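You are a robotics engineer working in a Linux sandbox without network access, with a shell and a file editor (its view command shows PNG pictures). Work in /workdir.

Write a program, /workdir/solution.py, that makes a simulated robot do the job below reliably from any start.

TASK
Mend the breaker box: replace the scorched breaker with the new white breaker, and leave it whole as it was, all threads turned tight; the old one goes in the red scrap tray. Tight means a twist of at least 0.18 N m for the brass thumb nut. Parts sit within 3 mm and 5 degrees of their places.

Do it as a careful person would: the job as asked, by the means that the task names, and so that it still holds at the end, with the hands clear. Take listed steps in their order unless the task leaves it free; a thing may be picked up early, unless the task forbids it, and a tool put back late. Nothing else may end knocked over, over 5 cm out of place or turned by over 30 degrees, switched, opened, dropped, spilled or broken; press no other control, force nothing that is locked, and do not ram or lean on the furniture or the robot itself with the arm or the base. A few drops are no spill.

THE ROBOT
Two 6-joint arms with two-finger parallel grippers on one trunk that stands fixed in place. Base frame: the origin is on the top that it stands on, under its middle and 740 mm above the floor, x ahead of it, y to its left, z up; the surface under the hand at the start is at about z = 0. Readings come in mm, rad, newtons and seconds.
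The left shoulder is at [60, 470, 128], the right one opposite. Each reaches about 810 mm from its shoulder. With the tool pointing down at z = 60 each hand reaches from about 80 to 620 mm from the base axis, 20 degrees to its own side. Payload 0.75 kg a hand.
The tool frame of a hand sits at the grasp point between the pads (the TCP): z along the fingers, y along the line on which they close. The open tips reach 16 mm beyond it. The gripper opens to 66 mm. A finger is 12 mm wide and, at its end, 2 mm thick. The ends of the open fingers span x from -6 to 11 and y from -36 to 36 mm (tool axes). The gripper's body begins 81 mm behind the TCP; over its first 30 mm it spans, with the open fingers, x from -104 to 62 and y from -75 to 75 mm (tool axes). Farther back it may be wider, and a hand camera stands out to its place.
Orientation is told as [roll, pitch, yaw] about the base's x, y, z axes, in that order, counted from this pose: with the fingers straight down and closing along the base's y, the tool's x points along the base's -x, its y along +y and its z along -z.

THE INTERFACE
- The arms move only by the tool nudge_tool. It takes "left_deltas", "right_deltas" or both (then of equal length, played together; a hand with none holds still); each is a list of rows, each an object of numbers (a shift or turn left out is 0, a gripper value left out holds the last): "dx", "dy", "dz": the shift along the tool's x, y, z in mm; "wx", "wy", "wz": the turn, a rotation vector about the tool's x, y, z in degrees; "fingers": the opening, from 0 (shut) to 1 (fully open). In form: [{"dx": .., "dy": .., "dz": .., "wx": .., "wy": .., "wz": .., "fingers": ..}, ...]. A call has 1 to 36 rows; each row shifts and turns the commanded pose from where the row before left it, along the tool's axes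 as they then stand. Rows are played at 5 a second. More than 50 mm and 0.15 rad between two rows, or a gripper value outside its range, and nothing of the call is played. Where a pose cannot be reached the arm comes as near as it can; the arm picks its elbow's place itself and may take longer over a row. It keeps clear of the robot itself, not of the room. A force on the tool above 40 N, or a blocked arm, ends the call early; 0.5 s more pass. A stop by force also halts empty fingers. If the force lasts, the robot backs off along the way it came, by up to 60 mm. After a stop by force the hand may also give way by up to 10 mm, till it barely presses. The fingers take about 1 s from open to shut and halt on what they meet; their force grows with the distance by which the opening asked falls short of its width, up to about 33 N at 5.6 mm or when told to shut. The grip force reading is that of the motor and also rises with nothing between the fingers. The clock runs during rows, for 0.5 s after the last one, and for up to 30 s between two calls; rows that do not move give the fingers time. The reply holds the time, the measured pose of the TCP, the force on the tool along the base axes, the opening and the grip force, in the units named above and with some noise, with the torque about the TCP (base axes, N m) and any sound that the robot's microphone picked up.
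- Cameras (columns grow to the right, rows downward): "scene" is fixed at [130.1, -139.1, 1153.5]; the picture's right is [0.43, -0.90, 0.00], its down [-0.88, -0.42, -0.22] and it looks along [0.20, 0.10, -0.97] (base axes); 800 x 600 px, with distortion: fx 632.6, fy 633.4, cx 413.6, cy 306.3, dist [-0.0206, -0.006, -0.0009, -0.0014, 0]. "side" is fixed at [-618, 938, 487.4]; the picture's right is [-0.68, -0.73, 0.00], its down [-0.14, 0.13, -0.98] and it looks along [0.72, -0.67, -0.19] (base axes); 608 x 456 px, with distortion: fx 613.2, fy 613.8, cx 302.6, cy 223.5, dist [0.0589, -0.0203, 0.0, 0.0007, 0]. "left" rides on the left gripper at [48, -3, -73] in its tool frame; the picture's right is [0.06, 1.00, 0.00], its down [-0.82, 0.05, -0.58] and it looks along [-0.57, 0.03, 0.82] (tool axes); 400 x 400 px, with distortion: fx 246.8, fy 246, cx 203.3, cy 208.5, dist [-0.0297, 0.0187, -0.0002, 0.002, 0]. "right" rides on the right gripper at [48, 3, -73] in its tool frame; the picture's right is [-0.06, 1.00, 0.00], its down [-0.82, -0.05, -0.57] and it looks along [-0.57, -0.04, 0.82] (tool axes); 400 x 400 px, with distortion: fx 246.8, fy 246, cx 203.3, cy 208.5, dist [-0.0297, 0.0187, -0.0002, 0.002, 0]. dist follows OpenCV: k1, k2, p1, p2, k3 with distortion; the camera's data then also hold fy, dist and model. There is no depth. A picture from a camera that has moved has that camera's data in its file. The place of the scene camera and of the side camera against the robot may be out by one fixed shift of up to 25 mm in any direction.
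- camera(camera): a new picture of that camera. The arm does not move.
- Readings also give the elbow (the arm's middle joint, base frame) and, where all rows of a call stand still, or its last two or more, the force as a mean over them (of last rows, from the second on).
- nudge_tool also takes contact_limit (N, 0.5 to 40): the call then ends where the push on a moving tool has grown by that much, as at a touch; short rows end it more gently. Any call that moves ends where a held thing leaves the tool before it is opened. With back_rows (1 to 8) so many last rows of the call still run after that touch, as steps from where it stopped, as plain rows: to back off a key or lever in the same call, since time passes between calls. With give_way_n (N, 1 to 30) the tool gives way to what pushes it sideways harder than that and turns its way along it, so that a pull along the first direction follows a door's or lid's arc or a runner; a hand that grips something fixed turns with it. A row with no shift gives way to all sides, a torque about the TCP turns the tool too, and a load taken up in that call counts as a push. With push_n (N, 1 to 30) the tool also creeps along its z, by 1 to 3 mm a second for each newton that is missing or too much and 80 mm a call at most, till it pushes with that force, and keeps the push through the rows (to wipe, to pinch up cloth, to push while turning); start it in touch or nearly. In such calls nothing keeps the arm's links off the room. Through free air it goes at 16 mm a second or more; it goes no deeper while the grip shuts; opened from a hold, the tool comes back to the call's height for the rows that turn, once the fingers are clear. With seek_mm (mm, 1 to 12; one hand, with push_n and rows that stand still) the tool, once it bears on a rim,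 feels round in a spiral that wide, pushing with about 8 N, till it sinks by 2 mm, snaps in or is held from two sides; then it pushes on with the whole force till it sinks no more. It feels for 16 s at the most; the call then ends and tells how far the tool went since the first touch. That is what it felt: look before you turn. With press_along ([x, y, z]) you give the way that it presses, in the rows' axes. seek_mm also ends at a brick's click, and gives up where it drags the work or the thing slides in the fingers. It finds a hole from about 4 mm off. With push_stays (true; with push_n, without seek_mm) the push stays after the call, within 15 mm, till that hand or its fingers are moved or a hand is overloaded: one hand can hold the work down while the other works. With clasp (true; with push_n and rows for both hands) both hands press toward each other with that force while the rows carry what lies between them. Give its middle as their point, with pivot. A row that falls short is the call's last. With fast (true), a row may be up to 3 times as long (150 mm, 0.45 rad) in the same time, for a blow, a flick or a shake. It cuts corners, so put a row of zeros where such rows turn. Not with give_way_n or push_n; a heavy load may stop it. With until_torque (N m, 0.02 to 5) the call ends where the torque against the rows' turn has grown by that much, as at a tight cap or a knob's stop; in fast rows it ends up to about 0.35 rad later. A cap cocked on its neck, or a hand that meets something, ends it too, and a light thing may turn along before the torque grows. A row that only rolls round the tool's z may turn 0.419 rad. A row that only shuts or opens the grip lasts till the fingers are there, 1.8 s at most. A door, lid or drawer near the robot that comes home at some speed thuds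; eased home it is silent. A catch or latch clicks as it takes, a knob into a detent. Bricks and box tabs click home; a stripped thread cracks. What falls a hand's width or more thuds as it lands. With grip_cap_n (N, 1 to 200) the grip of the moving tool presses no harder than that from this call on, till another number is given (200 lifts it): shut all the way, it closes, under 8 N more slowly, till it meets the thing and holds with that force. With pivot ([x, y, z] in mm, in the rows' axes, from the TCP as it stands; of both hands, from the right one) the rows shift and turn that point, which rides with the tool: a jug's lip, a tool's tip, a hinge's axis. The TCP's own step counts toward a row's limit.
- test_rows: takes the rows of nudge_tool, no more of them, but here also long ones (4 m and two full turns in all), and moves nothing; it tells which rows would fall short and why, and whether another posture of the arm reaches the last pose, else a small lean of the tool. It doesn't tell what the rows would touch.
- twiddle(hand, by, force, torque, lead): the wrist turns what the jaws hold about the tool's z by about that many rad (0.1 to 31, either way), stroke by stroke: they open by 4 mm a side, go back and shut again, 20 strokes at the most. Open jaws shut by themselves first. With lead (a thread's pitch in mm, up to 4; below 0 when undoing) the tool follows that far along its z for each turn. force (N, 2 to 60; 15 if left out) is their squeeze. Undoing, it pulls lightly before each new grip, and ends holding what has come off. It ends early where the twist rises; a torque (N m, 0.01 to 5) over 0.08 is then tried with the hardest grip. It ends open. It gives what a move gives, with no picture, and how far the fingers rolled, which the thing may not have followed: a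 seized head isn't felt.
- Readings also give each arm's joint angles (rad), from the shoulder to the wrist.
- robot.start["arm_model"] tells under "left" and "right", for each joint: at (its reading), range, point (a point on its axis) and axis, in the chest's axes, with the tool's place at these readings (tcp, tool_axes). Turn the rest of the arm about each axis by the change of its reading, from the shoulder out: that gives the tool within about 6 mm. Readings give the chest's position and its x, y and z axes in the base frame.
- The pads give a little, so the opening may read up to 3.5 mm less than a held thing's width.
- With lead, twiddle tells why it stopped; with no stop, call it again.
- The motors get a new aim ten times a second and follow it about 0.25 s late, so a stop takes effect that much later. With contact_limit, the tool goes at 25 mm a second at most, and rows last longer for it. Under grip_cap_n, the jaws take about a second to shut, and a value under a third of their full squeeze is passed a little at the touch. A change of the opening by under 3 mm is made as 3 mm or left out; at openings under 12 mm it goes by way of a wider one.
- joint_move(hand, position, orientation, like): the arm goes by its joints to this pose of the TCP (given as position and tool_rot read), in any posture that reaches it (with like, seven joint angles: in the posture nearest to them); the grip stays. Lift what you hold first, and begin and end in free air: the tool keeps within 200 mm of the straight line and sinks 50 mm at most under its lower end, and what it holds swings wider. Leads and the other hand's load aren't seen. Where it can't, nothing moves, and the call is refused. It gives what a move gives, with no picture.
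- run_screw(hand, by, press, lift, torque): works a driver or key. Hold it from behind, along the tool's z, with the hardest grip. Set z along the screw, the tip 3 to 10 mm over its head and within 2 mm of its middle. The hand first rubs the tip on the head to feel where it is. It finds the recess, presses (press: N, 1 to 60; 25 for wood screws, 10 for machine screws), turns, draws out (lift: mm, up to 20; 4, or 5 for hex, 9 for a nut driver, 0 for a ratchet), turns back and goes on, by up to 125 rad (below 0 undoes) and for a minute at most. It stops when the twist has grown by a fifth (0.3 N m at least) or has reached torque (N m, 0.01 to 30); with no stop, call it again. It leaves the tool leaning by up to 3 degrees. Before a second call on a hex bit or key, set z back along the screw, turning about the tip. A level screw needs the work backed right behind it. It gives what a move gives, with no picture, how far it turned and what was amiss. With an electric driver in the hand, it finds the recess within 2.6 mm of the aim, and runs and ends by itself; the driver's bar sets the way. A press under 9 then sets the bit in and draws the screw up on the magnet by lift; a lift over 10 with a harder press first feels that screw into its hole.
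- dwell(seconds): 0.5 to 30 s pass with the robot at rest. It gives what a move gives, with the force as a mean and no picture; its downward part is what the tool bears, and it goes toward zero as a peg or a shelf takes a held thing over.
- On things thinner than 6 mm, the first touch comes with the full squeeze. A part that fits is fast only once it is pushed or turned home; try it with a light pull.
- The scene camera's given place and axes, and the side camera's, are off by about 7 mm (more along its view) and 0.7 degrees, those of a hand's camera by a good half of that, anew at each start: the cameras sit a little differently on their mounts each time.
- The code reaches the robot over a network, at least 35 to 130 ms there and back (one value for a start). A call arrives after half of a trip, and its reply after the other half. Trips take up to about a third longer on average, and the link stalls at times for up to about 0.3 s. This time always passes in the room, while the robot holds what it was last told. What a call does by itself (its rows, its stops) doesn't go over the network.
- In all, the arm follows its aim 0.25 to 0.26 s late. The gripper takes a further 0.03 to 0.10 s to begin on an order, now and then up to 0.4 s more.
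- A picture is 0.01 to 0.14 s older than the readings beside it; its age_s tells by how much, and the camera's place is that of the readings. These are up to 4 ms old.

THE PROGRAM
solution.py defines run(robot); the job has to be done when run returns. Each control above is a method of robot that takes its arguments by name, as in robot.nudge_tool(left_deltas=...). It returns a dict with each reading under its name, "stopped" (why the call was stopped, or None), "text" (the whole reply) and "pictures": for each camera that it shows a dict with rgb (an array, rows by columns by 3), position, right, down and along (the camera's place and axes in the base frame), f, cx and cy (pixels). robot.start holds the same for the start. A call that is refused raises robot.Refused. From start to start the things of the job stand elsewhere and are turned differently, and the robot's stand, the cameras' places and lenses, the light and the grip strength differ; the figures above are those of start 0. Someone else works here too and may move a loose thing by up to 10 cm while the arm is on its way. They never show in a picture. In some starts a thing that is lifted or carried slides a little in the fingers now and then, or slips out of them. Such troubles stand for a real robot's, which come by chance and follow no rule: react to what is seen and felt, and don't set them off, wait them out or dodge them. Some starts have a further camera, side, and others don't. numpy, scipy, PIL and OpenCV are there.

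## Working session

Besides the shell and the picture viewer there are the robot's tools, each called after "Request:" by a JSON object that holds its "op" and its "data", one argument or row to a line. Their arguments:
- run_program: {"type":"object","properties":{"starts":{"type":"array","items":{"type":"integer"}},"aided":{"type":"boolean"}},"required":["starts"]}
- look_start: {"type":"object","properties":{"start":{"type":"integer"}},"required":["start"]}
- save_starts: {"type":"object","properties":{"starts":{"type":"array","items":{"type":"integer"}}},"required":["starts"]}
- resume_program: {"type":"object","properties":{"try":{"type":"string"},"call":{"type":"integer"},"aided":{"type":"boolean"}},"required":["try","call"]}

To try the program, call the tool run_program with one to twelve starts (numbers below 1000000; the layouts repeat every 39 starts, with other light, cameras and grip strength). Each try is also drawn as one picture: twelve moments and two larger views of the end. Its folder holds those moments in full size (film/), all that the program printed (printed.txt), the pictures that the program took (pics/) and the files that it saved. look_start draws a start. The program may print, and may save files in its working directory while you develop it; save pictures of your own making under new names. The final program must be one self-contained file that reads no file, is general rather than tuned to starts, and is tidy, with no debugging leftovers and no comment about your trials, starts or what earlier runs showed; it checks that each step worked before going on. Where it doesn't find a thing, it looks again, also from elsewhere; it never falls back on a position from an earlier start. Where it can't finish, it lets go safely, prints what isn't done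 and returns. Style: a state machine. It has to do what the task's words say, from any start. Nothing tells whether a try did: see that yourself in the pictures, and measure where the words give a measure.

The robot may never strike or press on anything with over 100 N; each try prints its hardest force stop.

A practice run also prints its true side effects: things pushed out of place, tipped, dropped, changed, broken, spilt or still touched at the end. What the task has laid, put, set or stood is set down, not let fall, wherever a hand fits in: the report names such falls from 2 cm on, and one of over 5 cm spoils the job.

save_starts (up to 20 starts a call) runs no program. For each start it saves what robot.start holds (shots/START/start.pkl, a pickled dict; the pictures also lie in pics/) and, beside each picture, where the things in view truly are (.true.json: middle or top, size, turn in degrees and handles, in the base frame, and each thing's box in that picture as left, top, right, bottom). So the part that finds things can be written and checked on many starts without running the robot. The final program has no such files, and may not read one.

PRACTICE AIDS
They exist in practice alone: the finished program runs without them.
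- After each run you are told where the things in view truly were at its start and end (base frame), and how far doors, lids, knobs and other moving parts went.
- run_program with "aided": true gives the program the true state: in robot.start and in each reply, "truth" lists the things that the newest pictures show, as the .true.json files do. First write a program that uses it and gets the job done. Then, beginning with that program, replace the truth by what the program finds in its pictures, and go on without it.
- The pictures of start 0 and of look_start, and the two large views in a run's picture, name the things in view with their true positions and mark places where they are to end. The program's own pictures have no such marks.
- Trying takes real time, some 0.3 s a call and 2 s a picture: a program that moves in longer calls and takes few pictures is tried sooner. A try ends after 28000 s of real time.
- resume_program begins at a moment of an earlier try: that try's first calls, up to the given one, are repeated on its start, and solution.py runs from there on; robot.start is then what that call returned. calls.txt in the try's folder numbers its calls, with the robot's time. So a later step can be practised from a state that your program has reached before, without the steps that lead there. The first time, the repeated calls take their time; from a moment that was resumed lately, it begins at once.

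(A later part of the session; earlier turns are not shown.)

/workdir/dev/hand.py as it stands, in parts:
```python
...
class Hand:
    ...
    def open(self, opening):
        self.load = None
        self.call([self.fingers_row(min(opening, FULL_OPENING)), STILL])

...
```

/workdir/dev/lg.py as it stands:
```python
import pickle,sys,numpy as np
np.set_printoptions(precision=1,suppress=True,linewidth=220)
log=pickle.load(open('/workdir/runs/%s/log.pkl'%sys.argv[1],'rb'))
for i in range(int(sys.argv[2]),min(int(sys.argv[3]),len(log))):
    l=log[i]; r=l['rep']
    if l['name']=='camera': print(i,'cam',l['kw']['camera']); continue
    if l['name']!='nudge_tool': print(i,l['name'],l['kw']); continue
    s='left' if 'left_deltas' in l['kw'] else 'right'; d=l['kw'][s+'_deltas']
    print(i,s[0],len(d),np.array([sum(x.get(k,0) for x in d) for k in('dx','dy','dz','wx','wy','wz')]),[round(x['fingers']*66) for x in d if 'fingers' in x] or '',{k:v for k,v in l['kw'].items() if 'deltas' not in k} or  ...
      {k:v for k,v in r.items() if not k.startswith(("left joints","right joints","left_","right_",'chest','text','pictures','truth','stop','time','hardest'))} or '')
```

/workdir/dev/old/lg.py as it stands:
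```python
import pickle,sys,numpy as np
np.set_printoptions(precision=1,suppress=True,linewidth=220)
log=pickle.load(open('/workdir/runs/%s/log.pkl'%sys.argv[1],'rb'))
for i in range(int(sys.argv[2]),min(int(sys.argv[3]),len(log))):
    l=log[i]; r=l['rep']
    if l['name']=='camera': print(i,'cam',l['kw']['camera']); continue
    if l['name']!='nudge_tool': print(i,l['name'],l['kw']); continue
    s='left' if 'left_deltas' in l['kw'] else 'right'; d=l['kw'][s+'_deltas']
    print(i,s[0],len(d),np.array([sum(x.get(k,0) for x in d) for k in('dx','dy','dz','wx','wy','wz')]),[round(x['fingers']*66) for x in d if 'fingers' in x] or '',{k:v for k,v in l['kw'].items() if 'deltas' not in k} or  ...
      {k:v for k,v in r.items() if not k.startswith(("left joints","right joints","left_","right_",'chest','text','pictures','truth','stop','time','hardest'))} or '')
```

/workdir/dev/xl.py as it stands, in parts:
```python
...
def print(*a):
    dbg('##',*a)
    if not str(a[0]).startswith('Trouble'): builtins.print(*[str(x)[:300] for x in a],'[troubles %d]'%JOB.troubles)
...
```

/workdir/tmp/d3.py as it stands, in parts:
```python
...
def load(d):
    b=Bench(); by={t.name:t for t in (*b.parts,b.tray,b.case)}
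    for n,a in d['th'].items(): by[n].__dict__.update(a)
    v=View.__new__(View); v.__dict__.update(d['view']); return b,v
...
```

```bash
cd /workdir; awk '/^DROP \(.busbar/{p=1} p{print; n++} n>190{exit}' runs/037_start149/dbg.txt | grep -v ' box \| busbar [01]\.[0-9]* [0-9]* \[' | cut -c1-170 | head -90; echo; awk '/^DROP \(.busbar/{p=1} p{print; n++} n>50{exit}' runs/037_start140/dbg.txt | grep -v ' box \| busbar [01]\.[0-9]* [0-9]* \[' | cut -c1-170; python3 dev/lg.py 037_start140 378 390 | cut -c1-200
```

```text
DROP ('busbar', 'insert') [194.    1.  152.3]
## Trouble: injected: held thing left tool.
   true [([208.0, -14.0, 22.0], -54.0, 93)]
== recover:busbar 364 t 667.6 shift [-5.1 11.5 -2.4] [ 1.8 -0.5 -0.6]
   true [([208.0, -14.0, 22.0], -54.0, 93)]
== search:busbar 366 t 670.1 shift [-5.1 11.5 -2.4] [ 1.8 -0.5 -0.6]
   370 detect busbar 0.75 77 (array([206.7, -10.9,  19.9]), 27, 94) [([208.0, -14.0, 22.0], -54.0, 93)] 48.0s
   373 detect busbar 0.92 76 (array([207. , -10.6,  19.2]), 28, 93) [([208.0, -14.0, 22.0], -54.0, 93)] 25.3s
   true [([208.0, -14.0, 22.0], -54.0, 93)]
== take:busbar 373 t 713.7 shift [ 0.5  0.2 -2. ] [ 0.4 -2.4 -1.2]
   grip right lean -96 False open 53.0 tilt 9 yaw 37 0.1s
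== lift:busbar 386 t 763.5 shift [-6.  12.  -2.7] [ 2.1 -0.7  0.2]
   true [([207.0, -19.0, 35.0], -56.0, 96)]
== park:busbar 388 t 765.5 shift [-6.2 11.9 -2.9] [ 2.  -1.   0.1]
   spot [148.7  -0.8   1. ] tilt 54 hand 42 0.2s
   push 2 {'rows': 10} d [ 0.2  0.5 -3.1] F [-1.3  0.7  4.4] at [-198.4   41.3  -50.6   -1.9   53.3    3.4]
   ! 399 {'the right forearm leant on something, up to 4 N': ''}
   true [([162.0, -5.0, 7.0], -87.0, 90)]
== search:busbar 399 t 791.7 shift [-10.5  12.6  -2.3] [2.6 0.9 1.2]
   ! 400 {'the right forearm leant on something, up to 4 N': ''}
   403 detect busbar 0.52 85 (array([156.6,  -2.8,  15.2]), 4, 8) [([162.0, -5.0, 7.0], -87.0, 90)] 10.7s
   406 detect busbar 0.57 70 (array([160.7,   0.7,   4. ]), 5, 89) [([162.0, -5.0, 7.0], -87.0, 90)] 10.4s
   411 detect busbar 0.66 73 (array([159.9,   0.9,   3.1]), 6, 88) [([162.0, -5.0, 7.0], -87.0, 90)] 9.5s
   414 detect busbar 0.63 75 (array([161.1,   0. ,   4.9]), 4, 89) [([162.0, -5.0, 7.0], -87.0, 90)] 10.2s
   true [([162.0, -5.0, 7.0], -87.0, 90)]
== take:busbar 414 t 847.3 shift [-4.6 12.7 -1.3] [ 1.8 -0.9 -0.3]
   grip right lean -88 False open 53.0 tilt 1 yaw 4 0.1s
   settle 8 [-1.2  0.5 -0.1 -0.3  0.1  0.2]
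== lift:busbar 434 t 884.2 shift [-5.6 11.4 -2.5] [ 2.  -0.7 -0.2]
   true [([161.0, -4.0, 26.0], -87.0, 90)]
== park:busbar 436 t 886.2 shift [-5.6 11.4 -2.5] [ 2.  -0.7 -0.2]
   spot [148.7  -0.8   1. ] tilt 54 hand 34 0.3s
   push 2 {'rows': 10} d [ 0.8  0.1 -9.5] F [-1.3  1.5  7.3] at [-198.5   43.   -54.1   -1.1   53.8    3.5]
   true [([160.0, -2.0, 7.0], -88.0, 90)]
== search:busbar 448 t 912.6 shift [-10.2  11.8  -3.5] [2.2 0.5 1.1]
   453 detect busbar 0.96 111 (array([158.2,   0.6,   2.6]), 1, 88) [([160.0, -2.0, 7.0], -88.0, 90)] 31.7s
   456 detect busbar 0.92 109 (array([158.6,   0.6,   2.8]), 2, 89) [([160.0, -2.0, 7.0], -88.0, 90)] 27.5s
   true [([160.0, -2.0, 7.0], -88.0, 90)]
== take:busbar 456 t 958.1 shift [ 0.6  0.6 -1.3] [ 0.5 -2.4 -1.8]
   grip right lean -88 False open 53.0 tilt 2 yaw 3 0.0s
== lift:busbar 469 t 1008.5 shift [-5.7 11.3 -2.2] [ 1.9 -0.6 -0.3]
   true [([160.0, -5.0, 25.0], -88.0, 90)]
== park:busbar 471 t 1010.5 shift [-5.7 11.3 -2.2] [ 1.9 -0.6 -0.3]
   spot [148.7  -0.4   1. ] tilt 54 hand 34 0.2s
   push 2 {'rows': 10} d [ 0.   1.8 -7.3] F [-1.2  1.2  7.3] at [-199.4   42.8  -54.3   -0.9   53.9    1.6]
   true [([160.0, -5.0, 7.0], -87.0, 90)]
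== search:busbar 483 t 1034.1 shift [-9.9 11.9 -3.2] [2.3 0.4 1.2]
   488 detect busbar 0.90 104 (array([158.1,  -2. ,   2.2]), 2, 89) [([160.0, -5.0, 7.0], -87.0, 90)] 24.2s
   491 detect busbar 0.96 112 (array([158.9,  -1.6,   3.4]), 3, 89) [([160.0, -5.0, 7.0], -87.0, 90)] 26.0s
   true [([160.0, -5.0, 7.0], -87.0, 90)]
== take:busbar 491 t 1074.1 shift [-0.1  0.4 -1.8] [ 0.6 -2.6 -1.6]
   grip right lean -88 False open 53.0 tilt 1 yaw 4 0.1s
== lift:busbar 505 t 1125.9 shift [-5.6 11.4 -2.4] [ 1.9 -0.6 -0.3]
   true [([160.0, -6.0, 25.0], -87.0, 90)]
== park:busbar 507 t 1127.9 shift [-5.6 11.4 -2.4] [ 1.9 -0.6 -0.3]
   spot [148.7  -0.7   1. ] tilt 54 hand 34 0.2s
   push 2 {'rows': 10} d [ 0.1  0.4 -6.8] F [-0.1  0.7  5.1] at [-198.6   42.   -54.    -1.1   53.6    2.9]
   true [([162.0, -3.0, 7.0], -86.0, 90)]
== search:busbar 518 t 1150.7 shift [-10.5  12.1  -2.9] [2.2 0.6 1.1]
   523 detect busbar 0.90 105 (array([159.9,  -0.2,   2.8]), 3, 89) [([162.0, -3.0, 7.0], -86.0, 90)] 22.8s
   526 detect busbar 0.93 110 (array([160.1,  -0.3,   2.5]), 3, 89) [([162.0, -3.0, 7.0], -86.0, 90)] 23.8s
   true [([162.0, -3.0, 7.0], -86.0, 90)]
== take:busbar 526 t 1189.3 shift [ 0.1  0.3 -1.5] [ 0.7 -2.5 -1.5]
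   grip right lean -88 False open 53.0 tilt 1 yaw 5 0.1s
   settle 8 [-1.2  0.4  0.6  0.2 -0.1  0.2]
== lift:busbar 546 t 1244.1 shift [-5.8 11.4 -2.3] [ 1.9 -0.6 -0.2]
   true [([161.0, -3.0, 26.0], -86.0, 90)]
== park:busbar 548 t 1246.0 shift [-5.8 11.4 -2.3] [ 1.9 -0.6 -0.2]
   spot [148.7  -0.9   1. ] tilt 54 hand 34 0.2s
   push 2 {'rows': 10} d [ 0.4  0.8 -6.6] F [-0.9  0.9  6.6] at [-198.5   42.5  -54.1   -1.4   53.7    3.5]
   true [([163.0, -3.0, 7.0], -86.0, 90)]
== search:busbar 558 t 1268.6 shift [-10.6  12.2  -3. ] [2.3 0.5 1.2]
   563 detect busbar 0.92 102 (array([161.3,  -0.7,   2. ]), 3, 89) [([163.0, -3.0, 7.0], -86.0, 90)] 35.9s
   566 detect busbar 0.89 105 (array([161.4,  -0.7,   2.6]), 3, 89) [([163.0, -3.0, 7.0], -86.0, 90)] 33.5s
   true [([163.0, -3.0, 7.0], -86.0, 90)]
== take:busbar 566 t 1314.2 shift [-0.2  0.4 -1.2] [ 0.7 -2.6 -1.6]
   grip right lean -88 False open 53.0 tilt 2 yaw 5 0.1s
   settle 7 [ 1.   0.1  0.7  0.2  0.4 -0.2]
== lift:busbar 584 t 1374.0 shift [-5.7 11.3 -2.4] [ 1.9 -0.6 -0.2]
   true [([164.0, -1.0, 25.0], -87.0, 90)]

DROP ('busbar', 'park') [188.2  -0.3 134.3]
## Trouble: injected: held thing left tool.
   true [([173.0, -14.0, 7.0], -95.0, 90)]
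== recover:busbar 349 t 828.0 shift [-5.8 11.4  4.1] [ 4.1  2.4 -4.1]
   true [([173.0, -14.0, 7.0], -95.0, 90)]
== search:busbar 351 t 830.6 shift [-5.8 11.4  4.1] [ 4.1  2.4 -4.1]
   355 detect busbar 0.99 85 (array([175.4,  -7.7,   5. ]), -5, 96) [([173.0, -14.0, 7.0], -95.0, 90)] 26.4s
   358 detect busbar 0.98 96 (array([175.4,  -8.5,   3.4]), -6, 94) [([173.0, -14.0, 7.0], -95.0, 90)] 26.7s
   true [([173.0, -14.0, 7.0], -95.0, 90)]
== take:busbar 358 t 870.5 shift [-1.6 -0.6  0.9] [-1.9 -1.9  2.4]
   grip right lean -96 False open 46.0 tilt 2 yaw -5 0.7s
== lift:busbar 370 t 924.9 shift [-7.1 11.3  3.3] [ 4.2  3.3 -4.7]
   true [([172.0, -13.0, 27.0], -96.0, 90)]
== park:busbar 372 t 926.9 shift [-8.2 11.7  4.6] [ 4.1  3.8 -4.9]
   spot [148.7   1.1   1. ] tilt 54 hand 42 0.2s
   push 2 {'rows': 10} d [ 0.3  0.1 -6.1] F [-0.7 -1.   6.3] at [-202.    38.6  -53.5    3.1   53.5   -5.9]
   ! 384 {'right hand out of reach, approached as far as the arm can': "row 4 (row 4: the arm would meet the robot's body; short by 5.0 mm and 0.0 rad)"}
## Trouble: the right hand was stopped: right hand out of reach, approached as far as the arm can.
   true [([156.0, -2.0, 7.0], -97.0, 90)]
== recover:busbar 384 t 951.6 shift [-5.   3.3 -4.8] [ 4.7  3.7 -1.8]
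   ! 387 {'right hand out of reach, approached as far as the arm can': "row 2 (row 2: the arm would meet the robot's body; short by 4.0 mm and 0.0 rad)"}
## Trouble: the right hand was stopped: right hand out of reach, approached as far as the arm can.
   true [([156.0, -2.0, 7.0], -97.0, 90)]
== recover:busbar 387 t 955.3 shift [-5.   3.3 -4.8] [ 4.7  3.7 -1.8]
   ! 390 {'right hand out of reach, approached as far as the arm can': "row 1 (row 1: the arm would meet the robot's body; short by 16.0 mm and 0.017 rad)"}
## Trouble: the right hand was stopped: right hand out of reach, approached as far as the arm can.
   true [([156.0, -2.0, 7.0], -97.0, 90)]
== recover:busbar 390 t 958.5 shift [-5.   3.3 -4.8] [ 4.7  3.7 -1.8]
   ! 393 {'right hand out of reach, approached as far as the arm can': "row 3 (row 3: the arm would meet the robot's body; short by 5.0 mm and 0.0 rad)"}
## Trouble: the right hand was stopped: right hand out of reach, approached as far as the arm can.
   true [([156.0, -2.0, 7.0], -97.0, 90)]
== recover:busbar 393 t 962.3 shift [-5.   3.3 -4.8] [ 4.7  3.7 -1.8]
   ! 396 {'right hand out of reach, approached as far as the arm can': "row 2 (row 2: the arm would meet the robot's body; short by 4.0 mm and 0.0 rad)"}
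378 r 1 [ 7.   0.5 -1.3 -0.2 -0.1 -0.9]   -> [167.3, -2.4, 50.4] [ -7.1 -46.1   0.5] F [-0.4, -3.8, 2.5] tz -0.17 w 38.8 943.2  
379 r 1 [ 1.3 -0.5 -0.   0.2  0.4 -0.6]   -> [166.3, -2.2, 49.4] [ -7.5 -46.    1. ] F [-0.6, -7.8, 1.6] tz 0.04 w 38.8 944.1  
380 r 4 [10.6 -3.4 12.3 -0.1 -0.7 -0.4]   -> [166.8, -5.4, 36.6] [ -7.5 -46.2   1.1] F [0.0, 2.0, 3.3] tz -0.17 w 38.8 945.5  
381 r 10 [0. 0. 0. 0. 0. 0.]  {'push_n': 2, 'press_along': [0.6727090965356947, 0.015437968980612468, 0.7397459973206234]} -> [167.1, -5.3, 30.5] [ -7.  -46.5   0.7] F [-0.7, -1.0, 6.3] tz -0.15 w 38.
382 r 1 [-7.7  0.2 -5.1 -0.3 -0.1  1.3]   -> [167.1, -5.2, 30.5] [ -7.  -46.5   0.8] F [0.3, 4.7, -1.2] tz 0.08 w 38.8 949.0  
383 r 2 [0. 0. 0. 0. 0. 0.] [53]  -> [167.4, -5.7, 30.9] [ -7.1 -46.7   0.8] F [-0.1, 0.2, -0.4] tz 0.06 w 52.8 950.2  
384 r 7 [ -7.3   0.8 -37.3  -0.7   0.1   0.6]   -> [159.2, -6.3, 41.0] [ -7.8 -46.7   1. ] F [0.6, 0.6, -6.3] tz 0.18 w 52.8 951.6  {'right hand out of reach, approached as far as the arm can': "row 4
385 r 4 [ 0.  0. -0.  0. -0.  0.]   -> [158.8, -6.0, 41.7] [ -7.7 -46.6   0.9] F [1.2, -0.1, -5.8] tz 0.17 w 52.8 953.0  
386 r 2 [0. 0. 0. 0. 0. 0.] [63]  -> [158.1, -5.3, 42.9] [ -7.5 -46.6   0.7] F [0.0, 0.0, -4.6] tz 0.16 w 62.9 954.2  
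387 r 6 [ -7.5   1.6 -39.5  -0.8   0.5   0.8]   -> [153.1, -1.5, 55.7] [ -6.  -46.5  -0.3] F [1.2, 0.1, -4.8] tz 0.18 w 62.9 955.3  {'right hand out of reach, approached as far as the arm can': "row 2
388 r 4 [-0. -0.  0. -0. -0.  0.]   -> [152.6, -1.5, 56.4] [ -5.9 -46.5  -0.3] F [0.8, 0.7, -5.2] tz 0.14 w 62.9 956.7  
389 r 2 [0. 0. 0. 0. 0. 0.] [66]  -> [152.3, -1.6, 56.9] [ -5.9 -46.5  -0.4] F [0.6, -0.6, -5.1] tz 0.2 w 65.7 957.7  
```

```bash
cd /workdir; for f in head geom vis hand parts job; do cp dev/$f.py dev/old/${f}_037.py; done; cat dev/sub.py; python3 - <<'E'
import json,glob,numpy as np
rows={}
for f in sorted(glob.glob('/workdir/shots/*/pics/*scene*.true.json')):
    s=int(f.split('/')[3]); d=json.load(open(f)); d=d if isinstance(d,list) else d.get('things',d)
    try: rows[s%39]=[(t['name'][:5],t.get('centre',t.get('middle',t.get('top')))[:2]) for t in d if t['name'] in('new white breaker','red scrap tray')]
    except Exception as e: print(d); break
print(len(rows)); 
for k in sorted(rows): print(k,rows[k],end='; ')
E
```

```text
def sub(p,pairs):
    p='/workdir/dev/'+p; s=open(p).read()
    for a,b in pairs:
        assert s.count(a)==1,(p,a[:60],s.count(a)); s=s.replace(a,b)
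    open(p,'w').write(s)
def redef(p,name,new,indent='    '):
    """replace the whole def of that name"""
    import re
    p='/workdir/dev/'+p; s=open(p).read()
    m=re.search(r'^%sdef %s\(.*?(?=^(?:%s(?:def |@|# ----)|\S)|\Z)'%(indent,name,indent),s,re.S|re.M) if indent else re.search(r'^def %s\(.*?(?=^\S|\Z)(?<=\n)'%name,s[:],re.S|re.M)
    assert m,name
    old=m.group(0); tail=old[len(old.rstrip('\n')):]
    s=s[:m.start()]+(new.strip('\n')+tail if new else '')+s[m.end():]; open(p,'w').write(s)
39
0 [('new w', [267.0, -203.0]), ('red s', [428.0, -365.0])]; 1 [('new w', [458.0, -241.0]), ('red s', [428.0, -365.0])]; 2 [('new w', [360.0, -208.0]), ('red s', [428.0, -365.0])]; 3 [('new w', [464.0, -202.0]), ('red s', [322.0, -268.0])]; 4 [('new w', [445.0, -151.0]), ('red s', [422.0, -323.0])]; 5 [('new w', [460.0, -156.0]), ('red s', [428.0, -365.0])]; 6 [('new w', [444.0, -205.0]), ('red s', [428.0, -365.0])]; 7 [('new w', [434.0, -209.0]), ('red s', [428.0, -365.0])]; 8 [('new w', [374.0, -250.0]), ('red s', [428.0, -365.0])]; 9 [('new w', [343.0, -245.0]), ('red s', [428.0, -365.0])]; 10 [('new w', [460.0, -138.0]), ('red s', [428.0, -365.0])]; 11 [('new w', [371.0, -235.0]), ('red s', [428.0, -365.0])]; 12 [('new w', [464.0, -173.0]), ('red s', [428.0, -365.0])]; 13 [('new w', [412.0, -223.0]), ('red s', [428.0, -365.0])]; 14 [('new w', [460.0, -132.0]), ('red s', [428.0, -365.0])]; 15 [('new w', [456.0, -203.0]), ('red s', [428.0, -365.0])]; 16 [('new w', [450.0, -129.0]), ('red s', [428.0, -365.0])]; 17 [('new w', [465.0, -121.0]), ('red s', [374.0, -293.0])]; 18 [('new w', [446.0, -188.0]), ('red s', [428.0, -365.0])]; 19 [('new w', [294.0, -241.0]), ('red s', [428.0, -365.0])]; 20 [('new w', [241.0, -190.0]), ('red s', [428.0, -365.0])]; 21 [('new w', [467.0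, -87.0]), ('red s', [428.0, -365.0])]; 22 [('new w', [302.0, -210.0]), ('red s', [428.0, -365.0])]; 23 [('new w', [293.0, -206.0]), ('red s', [428.0, -365.0])]; 24 [('new w', [472.0, -223.0]), ('red s', [428.0, -365.0])]; 25 [('new w', [328.0, -218.0]), ('red s', [428.0, -365.0])]; 26 [('new w', [443.0, -34.0]), ('red s', [371.0, -294.0])]; 27 [('new w', [267.0, -205.0]), ('red s', [422.0, -263.0])]; 28 [('new w', [277.0, -220.0]), ('red s', [428.0, -365.0])]; 29 [('new w', [454.0, -68.0]), ('red s', [309.0, -251.0])]; 30 [('new w', [443.0, -154.0]), ('red s', [428.0, -365.0])]; 31 [('new w', [384.0, -231.0]), ('red s', [428.0, -365.0])]; 32 [('new w', [428.0, -126.0]), ('red s', [428.0, -365.0])]; 33 [('new w', [266.0, -237.0]), ('red s', [397.0, -308.0])]; 34 [('new w', [407.0, -213.0]), ('red s', [428.0, -365.0])]; 35 [('new w', [460.0, -67.0]), ('red s', [324.0, -267.0])]; 36 [('new w', [290.0, -239.0]), ('red s', [428.0, -365.0])]; 37 [('new w', [355.0, -226.0]), ('red s', [428.0, -365.0])]; 38 [('new w', [476.0, -200.0]), ('red s', [428.0, -365.0])]; 
```

```bash
cd /workdir; sed -n 215,383p dev/vis.py
```

```text
    def paint(self, colours):
        return np.where(tinted(chroma(colours), self.colour, 0.15)[..., None], self.colour, TABLE)


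class Outline:
    """Those edge points of a solid that a view should show, with the colour step expected across each."""

    def __init__(self, view, solid, T, others=(), most=2500):
        scene = Group([(solid, T), *others])
        points, tangents = apply(T, solid.points), solid.tangents @ T[:3, :3].T
        grazed = np.abs((solid.bulges @ T[:3, :3].T * unit(points - view.eye)).sum(1)) < 0.12
        index = np.flatnonzero(view.read(view.free, view.project(points)) & grazed)
        index = index[::len(index) // most + 1]
        rays = points[index] - view.eye
        index = index[scene.cast(view.eye, rays)[0] > 1 - 0.25 / np.linalg.norm(rays, axis=1)]
        rays = points[index] - view.eye
        distance = np.linalg.norm(rays, axis=1)
        across = np.cross(tangents[index], unit(rays))
        clear = np.linalg.norm(across, axis=1) > 0.3
        across = unit(across) * 1.3 * distance[:, None] / view.focal[0]
        near, colour, normal = map(np.array, zip(*(scene.cast(view.eye, rays + k * across) for k in (-1, 1))))
        colour[np.isinf(near)], normal[np.isinf(near)] = TABLE, (0, 0, 1)
        colour = view.paint(colour)
        step = colour[1] - colour[0]
        lit = np.diff(colour * (0.6 + 0.4 * np.maximum(normal[..., 2:], 0)), axis=0)[0]
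        gap = np.ptp(np.minimum(near, 9), axis=0) * distance
        creased = ((normal[0] * normal[1]).sum(1) < 0.7) | (gap > 12)
        keep = clear & ((np.linalg.norm(step, axis=1) > 45) | (creased & solid.creases[index]))
        index = index[keep]
        self.points, self.tangents = solid.points[index], solid.tangents[index]
        pixels, normals = view.normals(points[index], tangents[index])
        side = np.sign(((view.project(points[index] + across[keep]) - pixels) * normals).sum(1))
        self.sure = ((np.linalg.norm(lit, axis=1) > 60) & ((step * lit).sum(1) >= 0))[keep]
        self.step = unit(lit[keep]) * (side * self.sure)[:, None]
        self.tint = np.diff(chroma(colour), axis=0)[0][keep] * side[:, None]

    def place(self, view, T):
        return view.normals(apply(T, self.points), self.tangents @ T[:3, :3].T)

    def edges(self, view, T, reach):
        """Up to three picture edges near each point: pixels, normals, their offsets and their worth."""
        pixels, normals = self.place(view, T)
        offsets, steps, tints, brightness = view.steps(pixels, normals, reach)
        size = np.linalg.norm(steps, axis=2)
        agrees = (steps * self.step[:, None]).sum(2) / np.maximum(size, 1e-6)
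        contrast = (self.tint ** 2).sum(1, keepdims=True)
        gain = np.where(self.sure[:, None] & (contrast <= 0.3), np.clip(0.6 + agrees, 0, 1), 0.8) / (brightness + 40)
        before, here, after = size[:, :-2], size[:, 1:-1], size[:, 2:]
        worth = np.clip((here * gain[:, 1:-1] - 0.02) / 0.08, 0, 1) * ((here >= before) & (here > after))
        tinged = (tints[:, 1:-1] * self.tint[:, None]).sum(2) / np.maximum(contrast, 0.01)
        worth *= np.where(contrast > 0.3, np.clip(5 * tinged - 0.5, 0, 1), 1.0)
        best = np.argsort(-worth * (1 + here / 1000) * (1 - 0.3 * np.abs(offsets[1:-1]) / reach), axis=1)[:, :3]
        place = offsets[1:-1] + 0.25 * (before - after) / np.minimum(before - 2 * here + after, -1e-6)
        return pixels, normals, np.take_along_axis(place, best, 1), np.take_along_axis(worth, best, 1)


Fit = collections.namedtuple("Fit", "pose share count")   # count edge points were found, this share of those expected
NO_FIT = Fit(None, 0.0, 0)
PROBES = np.diag(spread(0.01, 0.005))


def merit(found):
    return found.share * found.count / (found.count + 25)


def overlap(view, solid, T, others, shown):
    """How well the pixels that a solid would cover agree with those of a mask near it, from 0 to 1."""
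    near = view.shadow([apply(T, hull) for hull in solid.hulls], 12) & (view.free > 0)
    if not near.any():
        return 0.0
    rays = view.rays(np.argwhere(near)[:, ::-1])
    covered = Group([(solid, T)]).cast(view.eye, rays)[0] < Group(others).cast(view.eye, rays)[0]
    return (covered & shown[near]).sum() / ((covered | shown[near]).sum() + 1)


def fit(view, solid, T, doubt, others=(), pivot=None, reaches=(8, 5, 3, 2)):
    """Refine the pose T of a solid, which is right within doubt: a twist about the pivot, or about itself."""
    pivot = T if pivot is None else pivot
    carried, twist = inv(pivot) @ T, np.zeros(6)
    for reach in reaches:
        outline = Outline(view, solid, T, others)
        if len(outline.points) < 10:
            return Fit(T, 0.0, 0)
        pixels, normals, offsets, worth = outline.edges(view, T, reach)

        def moved(v):
            return ((view.project(apply(pivot @ from_twist(v) @ carried, outline.points)) - pixels) * normals).sum(1)

        slope = np.stack([(moved(twist + probe) - moved(twist)) / probe.sum() for probe in PROBES], 1)
        for width in np.geomspace(0.6 * reach, max(0.2 * reach, 0.6), 5):
            misses = offsets - moved(twist)[:, None]
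            weights = worth / (1 + (misses / width) ** 2) ** 2
            row, choice = np.arange(len(misses)), weights.argmax(1)
            miss, weight = misses[row, choice], weights[row, choice] / (1.5 * width) ** 2
            normal = slope.T @ (slope * weight[:, None]) + np.diag(doubt ** -2.0)
            twist = twist + np.linalg.solve(normal, slope.T @ (weight * miss) - twist / doubt ** 2)
        T = pivot @ from_twist(twist) @ carried
    found = (np.abs(miss) < 0.9) & (worth[row, choice] > 0.1)
    return Fit(T, found.mean(), int(found.sum()))


def search(view, solid, guesses, reach, others, slack):
    """Slide guessed poses, turned wrong by up to slack degrees, over the picture by up to reach mm.

    Gives (score, pose, middle of its outline, shift in pixels) for each, the best first.
    """
    points = apply(guesses[0], solid.points)
    scale = view.pixels_per_mm(points.mean(0))
    coarse = np.clip(scale * np.linalg.norm(points.std(0)) * math.radians(slack) / 1.6, 1.0, 5.0)
    small = cv2.resize(cv2.GaussianBlur(view.smooth, (0, 0), coarse), None, fx=1 / coarse, fy=1 / coarse)
    free = cv2.resize(view.free.astype(np.float32), small.shape[1::-1], interpolation=cv2.INTER_AREA) > 0.99
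    gain = (free / (small.mean(2) + 40))[..., None].astype(np.float32)
    span = int(min(reach * scale, 130) / coarse) + 1
    slopes = [np.pad(cv2.Sobel(small, cv2.CV_32F, *order) * gain / 8, ((span + 1,) * 2, (span + 1,) * 2, (0, 0)))
              for order in ((1, 0), (0, 1))]
    results = []
    for T in guesses:
        outline = Outline(view, solid, T, others, most=600)
        if len(outline.points) < 10:
            continue
        pixels, normals = outline.place(view, T)
        score = np.zeros((2 * span + 1,) * 2, np.float32)
        for pixel, normal, sure, wanted in zip(pixels, normals.astype(np.float32), outline.sure, outline.step):
            column, row = np.round((pixel + 0.5) / coarse + 0.5).astype(int)
            window = np.s_[row:row + 2 * span + 1, column:column + 2 * span + 1]
            step = normal[0] * slopes[0][window] + normal[1] * slopes[1][window]
            score += np.clip(step @ wanted.astype(np.float32), -0.02, 0.05) if sure else 0.5 * np.minimum(np.abs(step).max(2), 0.05)
        shift = (np.array(np.unravel_index(score.argmax(), score.shape))[::-1] - span) * coarse
        results.append((score.max() / (len(pixels) + 20), T, apply(T, outline.points).mean(0), shift))
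    return sorted(results, key=lambda result: -result[0])


def align(view, solid, guesses, doubt, reach, others=(), pivot=None, slack=3.0, keep=2):
    """The best fit that begins from any of the guesses, each slid, as far as the doubt allows, to where it matches."""
    best = Fit(guesses[0], 0.0, 0)
    for _, T, middle, shift in search(view, solid, guesses, reach, others, slack)[:keep]:
        about = T if pivot is None else pivot
        local, twist = apply(inv(about), [middle]), np.zeros(6)
        wanted = view.project([middle])[0] + shift
        for _ in range(3):
            at = np.array([view.project(apply(about @ from_twist(twist + v), local))[0] for v in (np.zeros(6), *PROBES)])
            slope = ((at[1:] - at[0]) / PROBES.sum(1)[:, None]).T * doubt
            twist = twist + doubt * (slope.T @ np.linalg.solve(slope @ slope.T + 9 * np.eye(2), wanted - at[0]))
        T = about @ from_twist(twist) @ inv(about) @ T
        found = fit(view, solid, T, doubt, others, pivot, (12, 8, 5, 3, 2))
        best = max(best, fit(view, solid, found.pose, doubt, others, pivot, (4, 2)), key=merit)
    return best


def track(view, solid, T, doubt, reach, others=(), pivot=None, turns=((0, 0, 0),), drops=(0,), enough=0.7):
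    """Fit a solid near T; if too small a share of it fits, also try it turned, dropped and slid by up to reach mm."""
    near = fit(view, solid, T, doubt, others, pivot)
    if near.share > enough:
        return near
    about = T if pivot is None else pivot
    guesses = [raised(about @ turned(*each) @ inv(about) @ T, -drop) for each in turns for drop in drops]
    far = align(view, solid, guesses, doubt, reach, others, pivot, keep=1 + len(drops))
    return far if merit(far) > merit(near) + 0.06 else near


def track_lean(view, solid, T, doubt, reach, others, pivot, leans=(), drops=(0,)):
    """Fit a slim thing of one colour; its edges look much alike at other leans about the pivot's y, so these must fit far better."""
    keyed, fits = KeyedView(view, solid.colours[0]), []
    for lean in (0, *leans):
        guesses = [raised(pivot @ turned(y=lean) @ inv(pivot) @ T, -drop) for drop in drops]
        rough = align(keyed, solid, guesses, doubt, reach, others, pivot).pose
        fits.append(fit(view, solid, rough, doubt, others, rough @ inv(T) @ pivot, (3, 2)))
    best = max(fits, key=lambda found: found.share * (found.count > 30))
    return best if best.share > fits[0].share + 0.14 else fits[0]
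```

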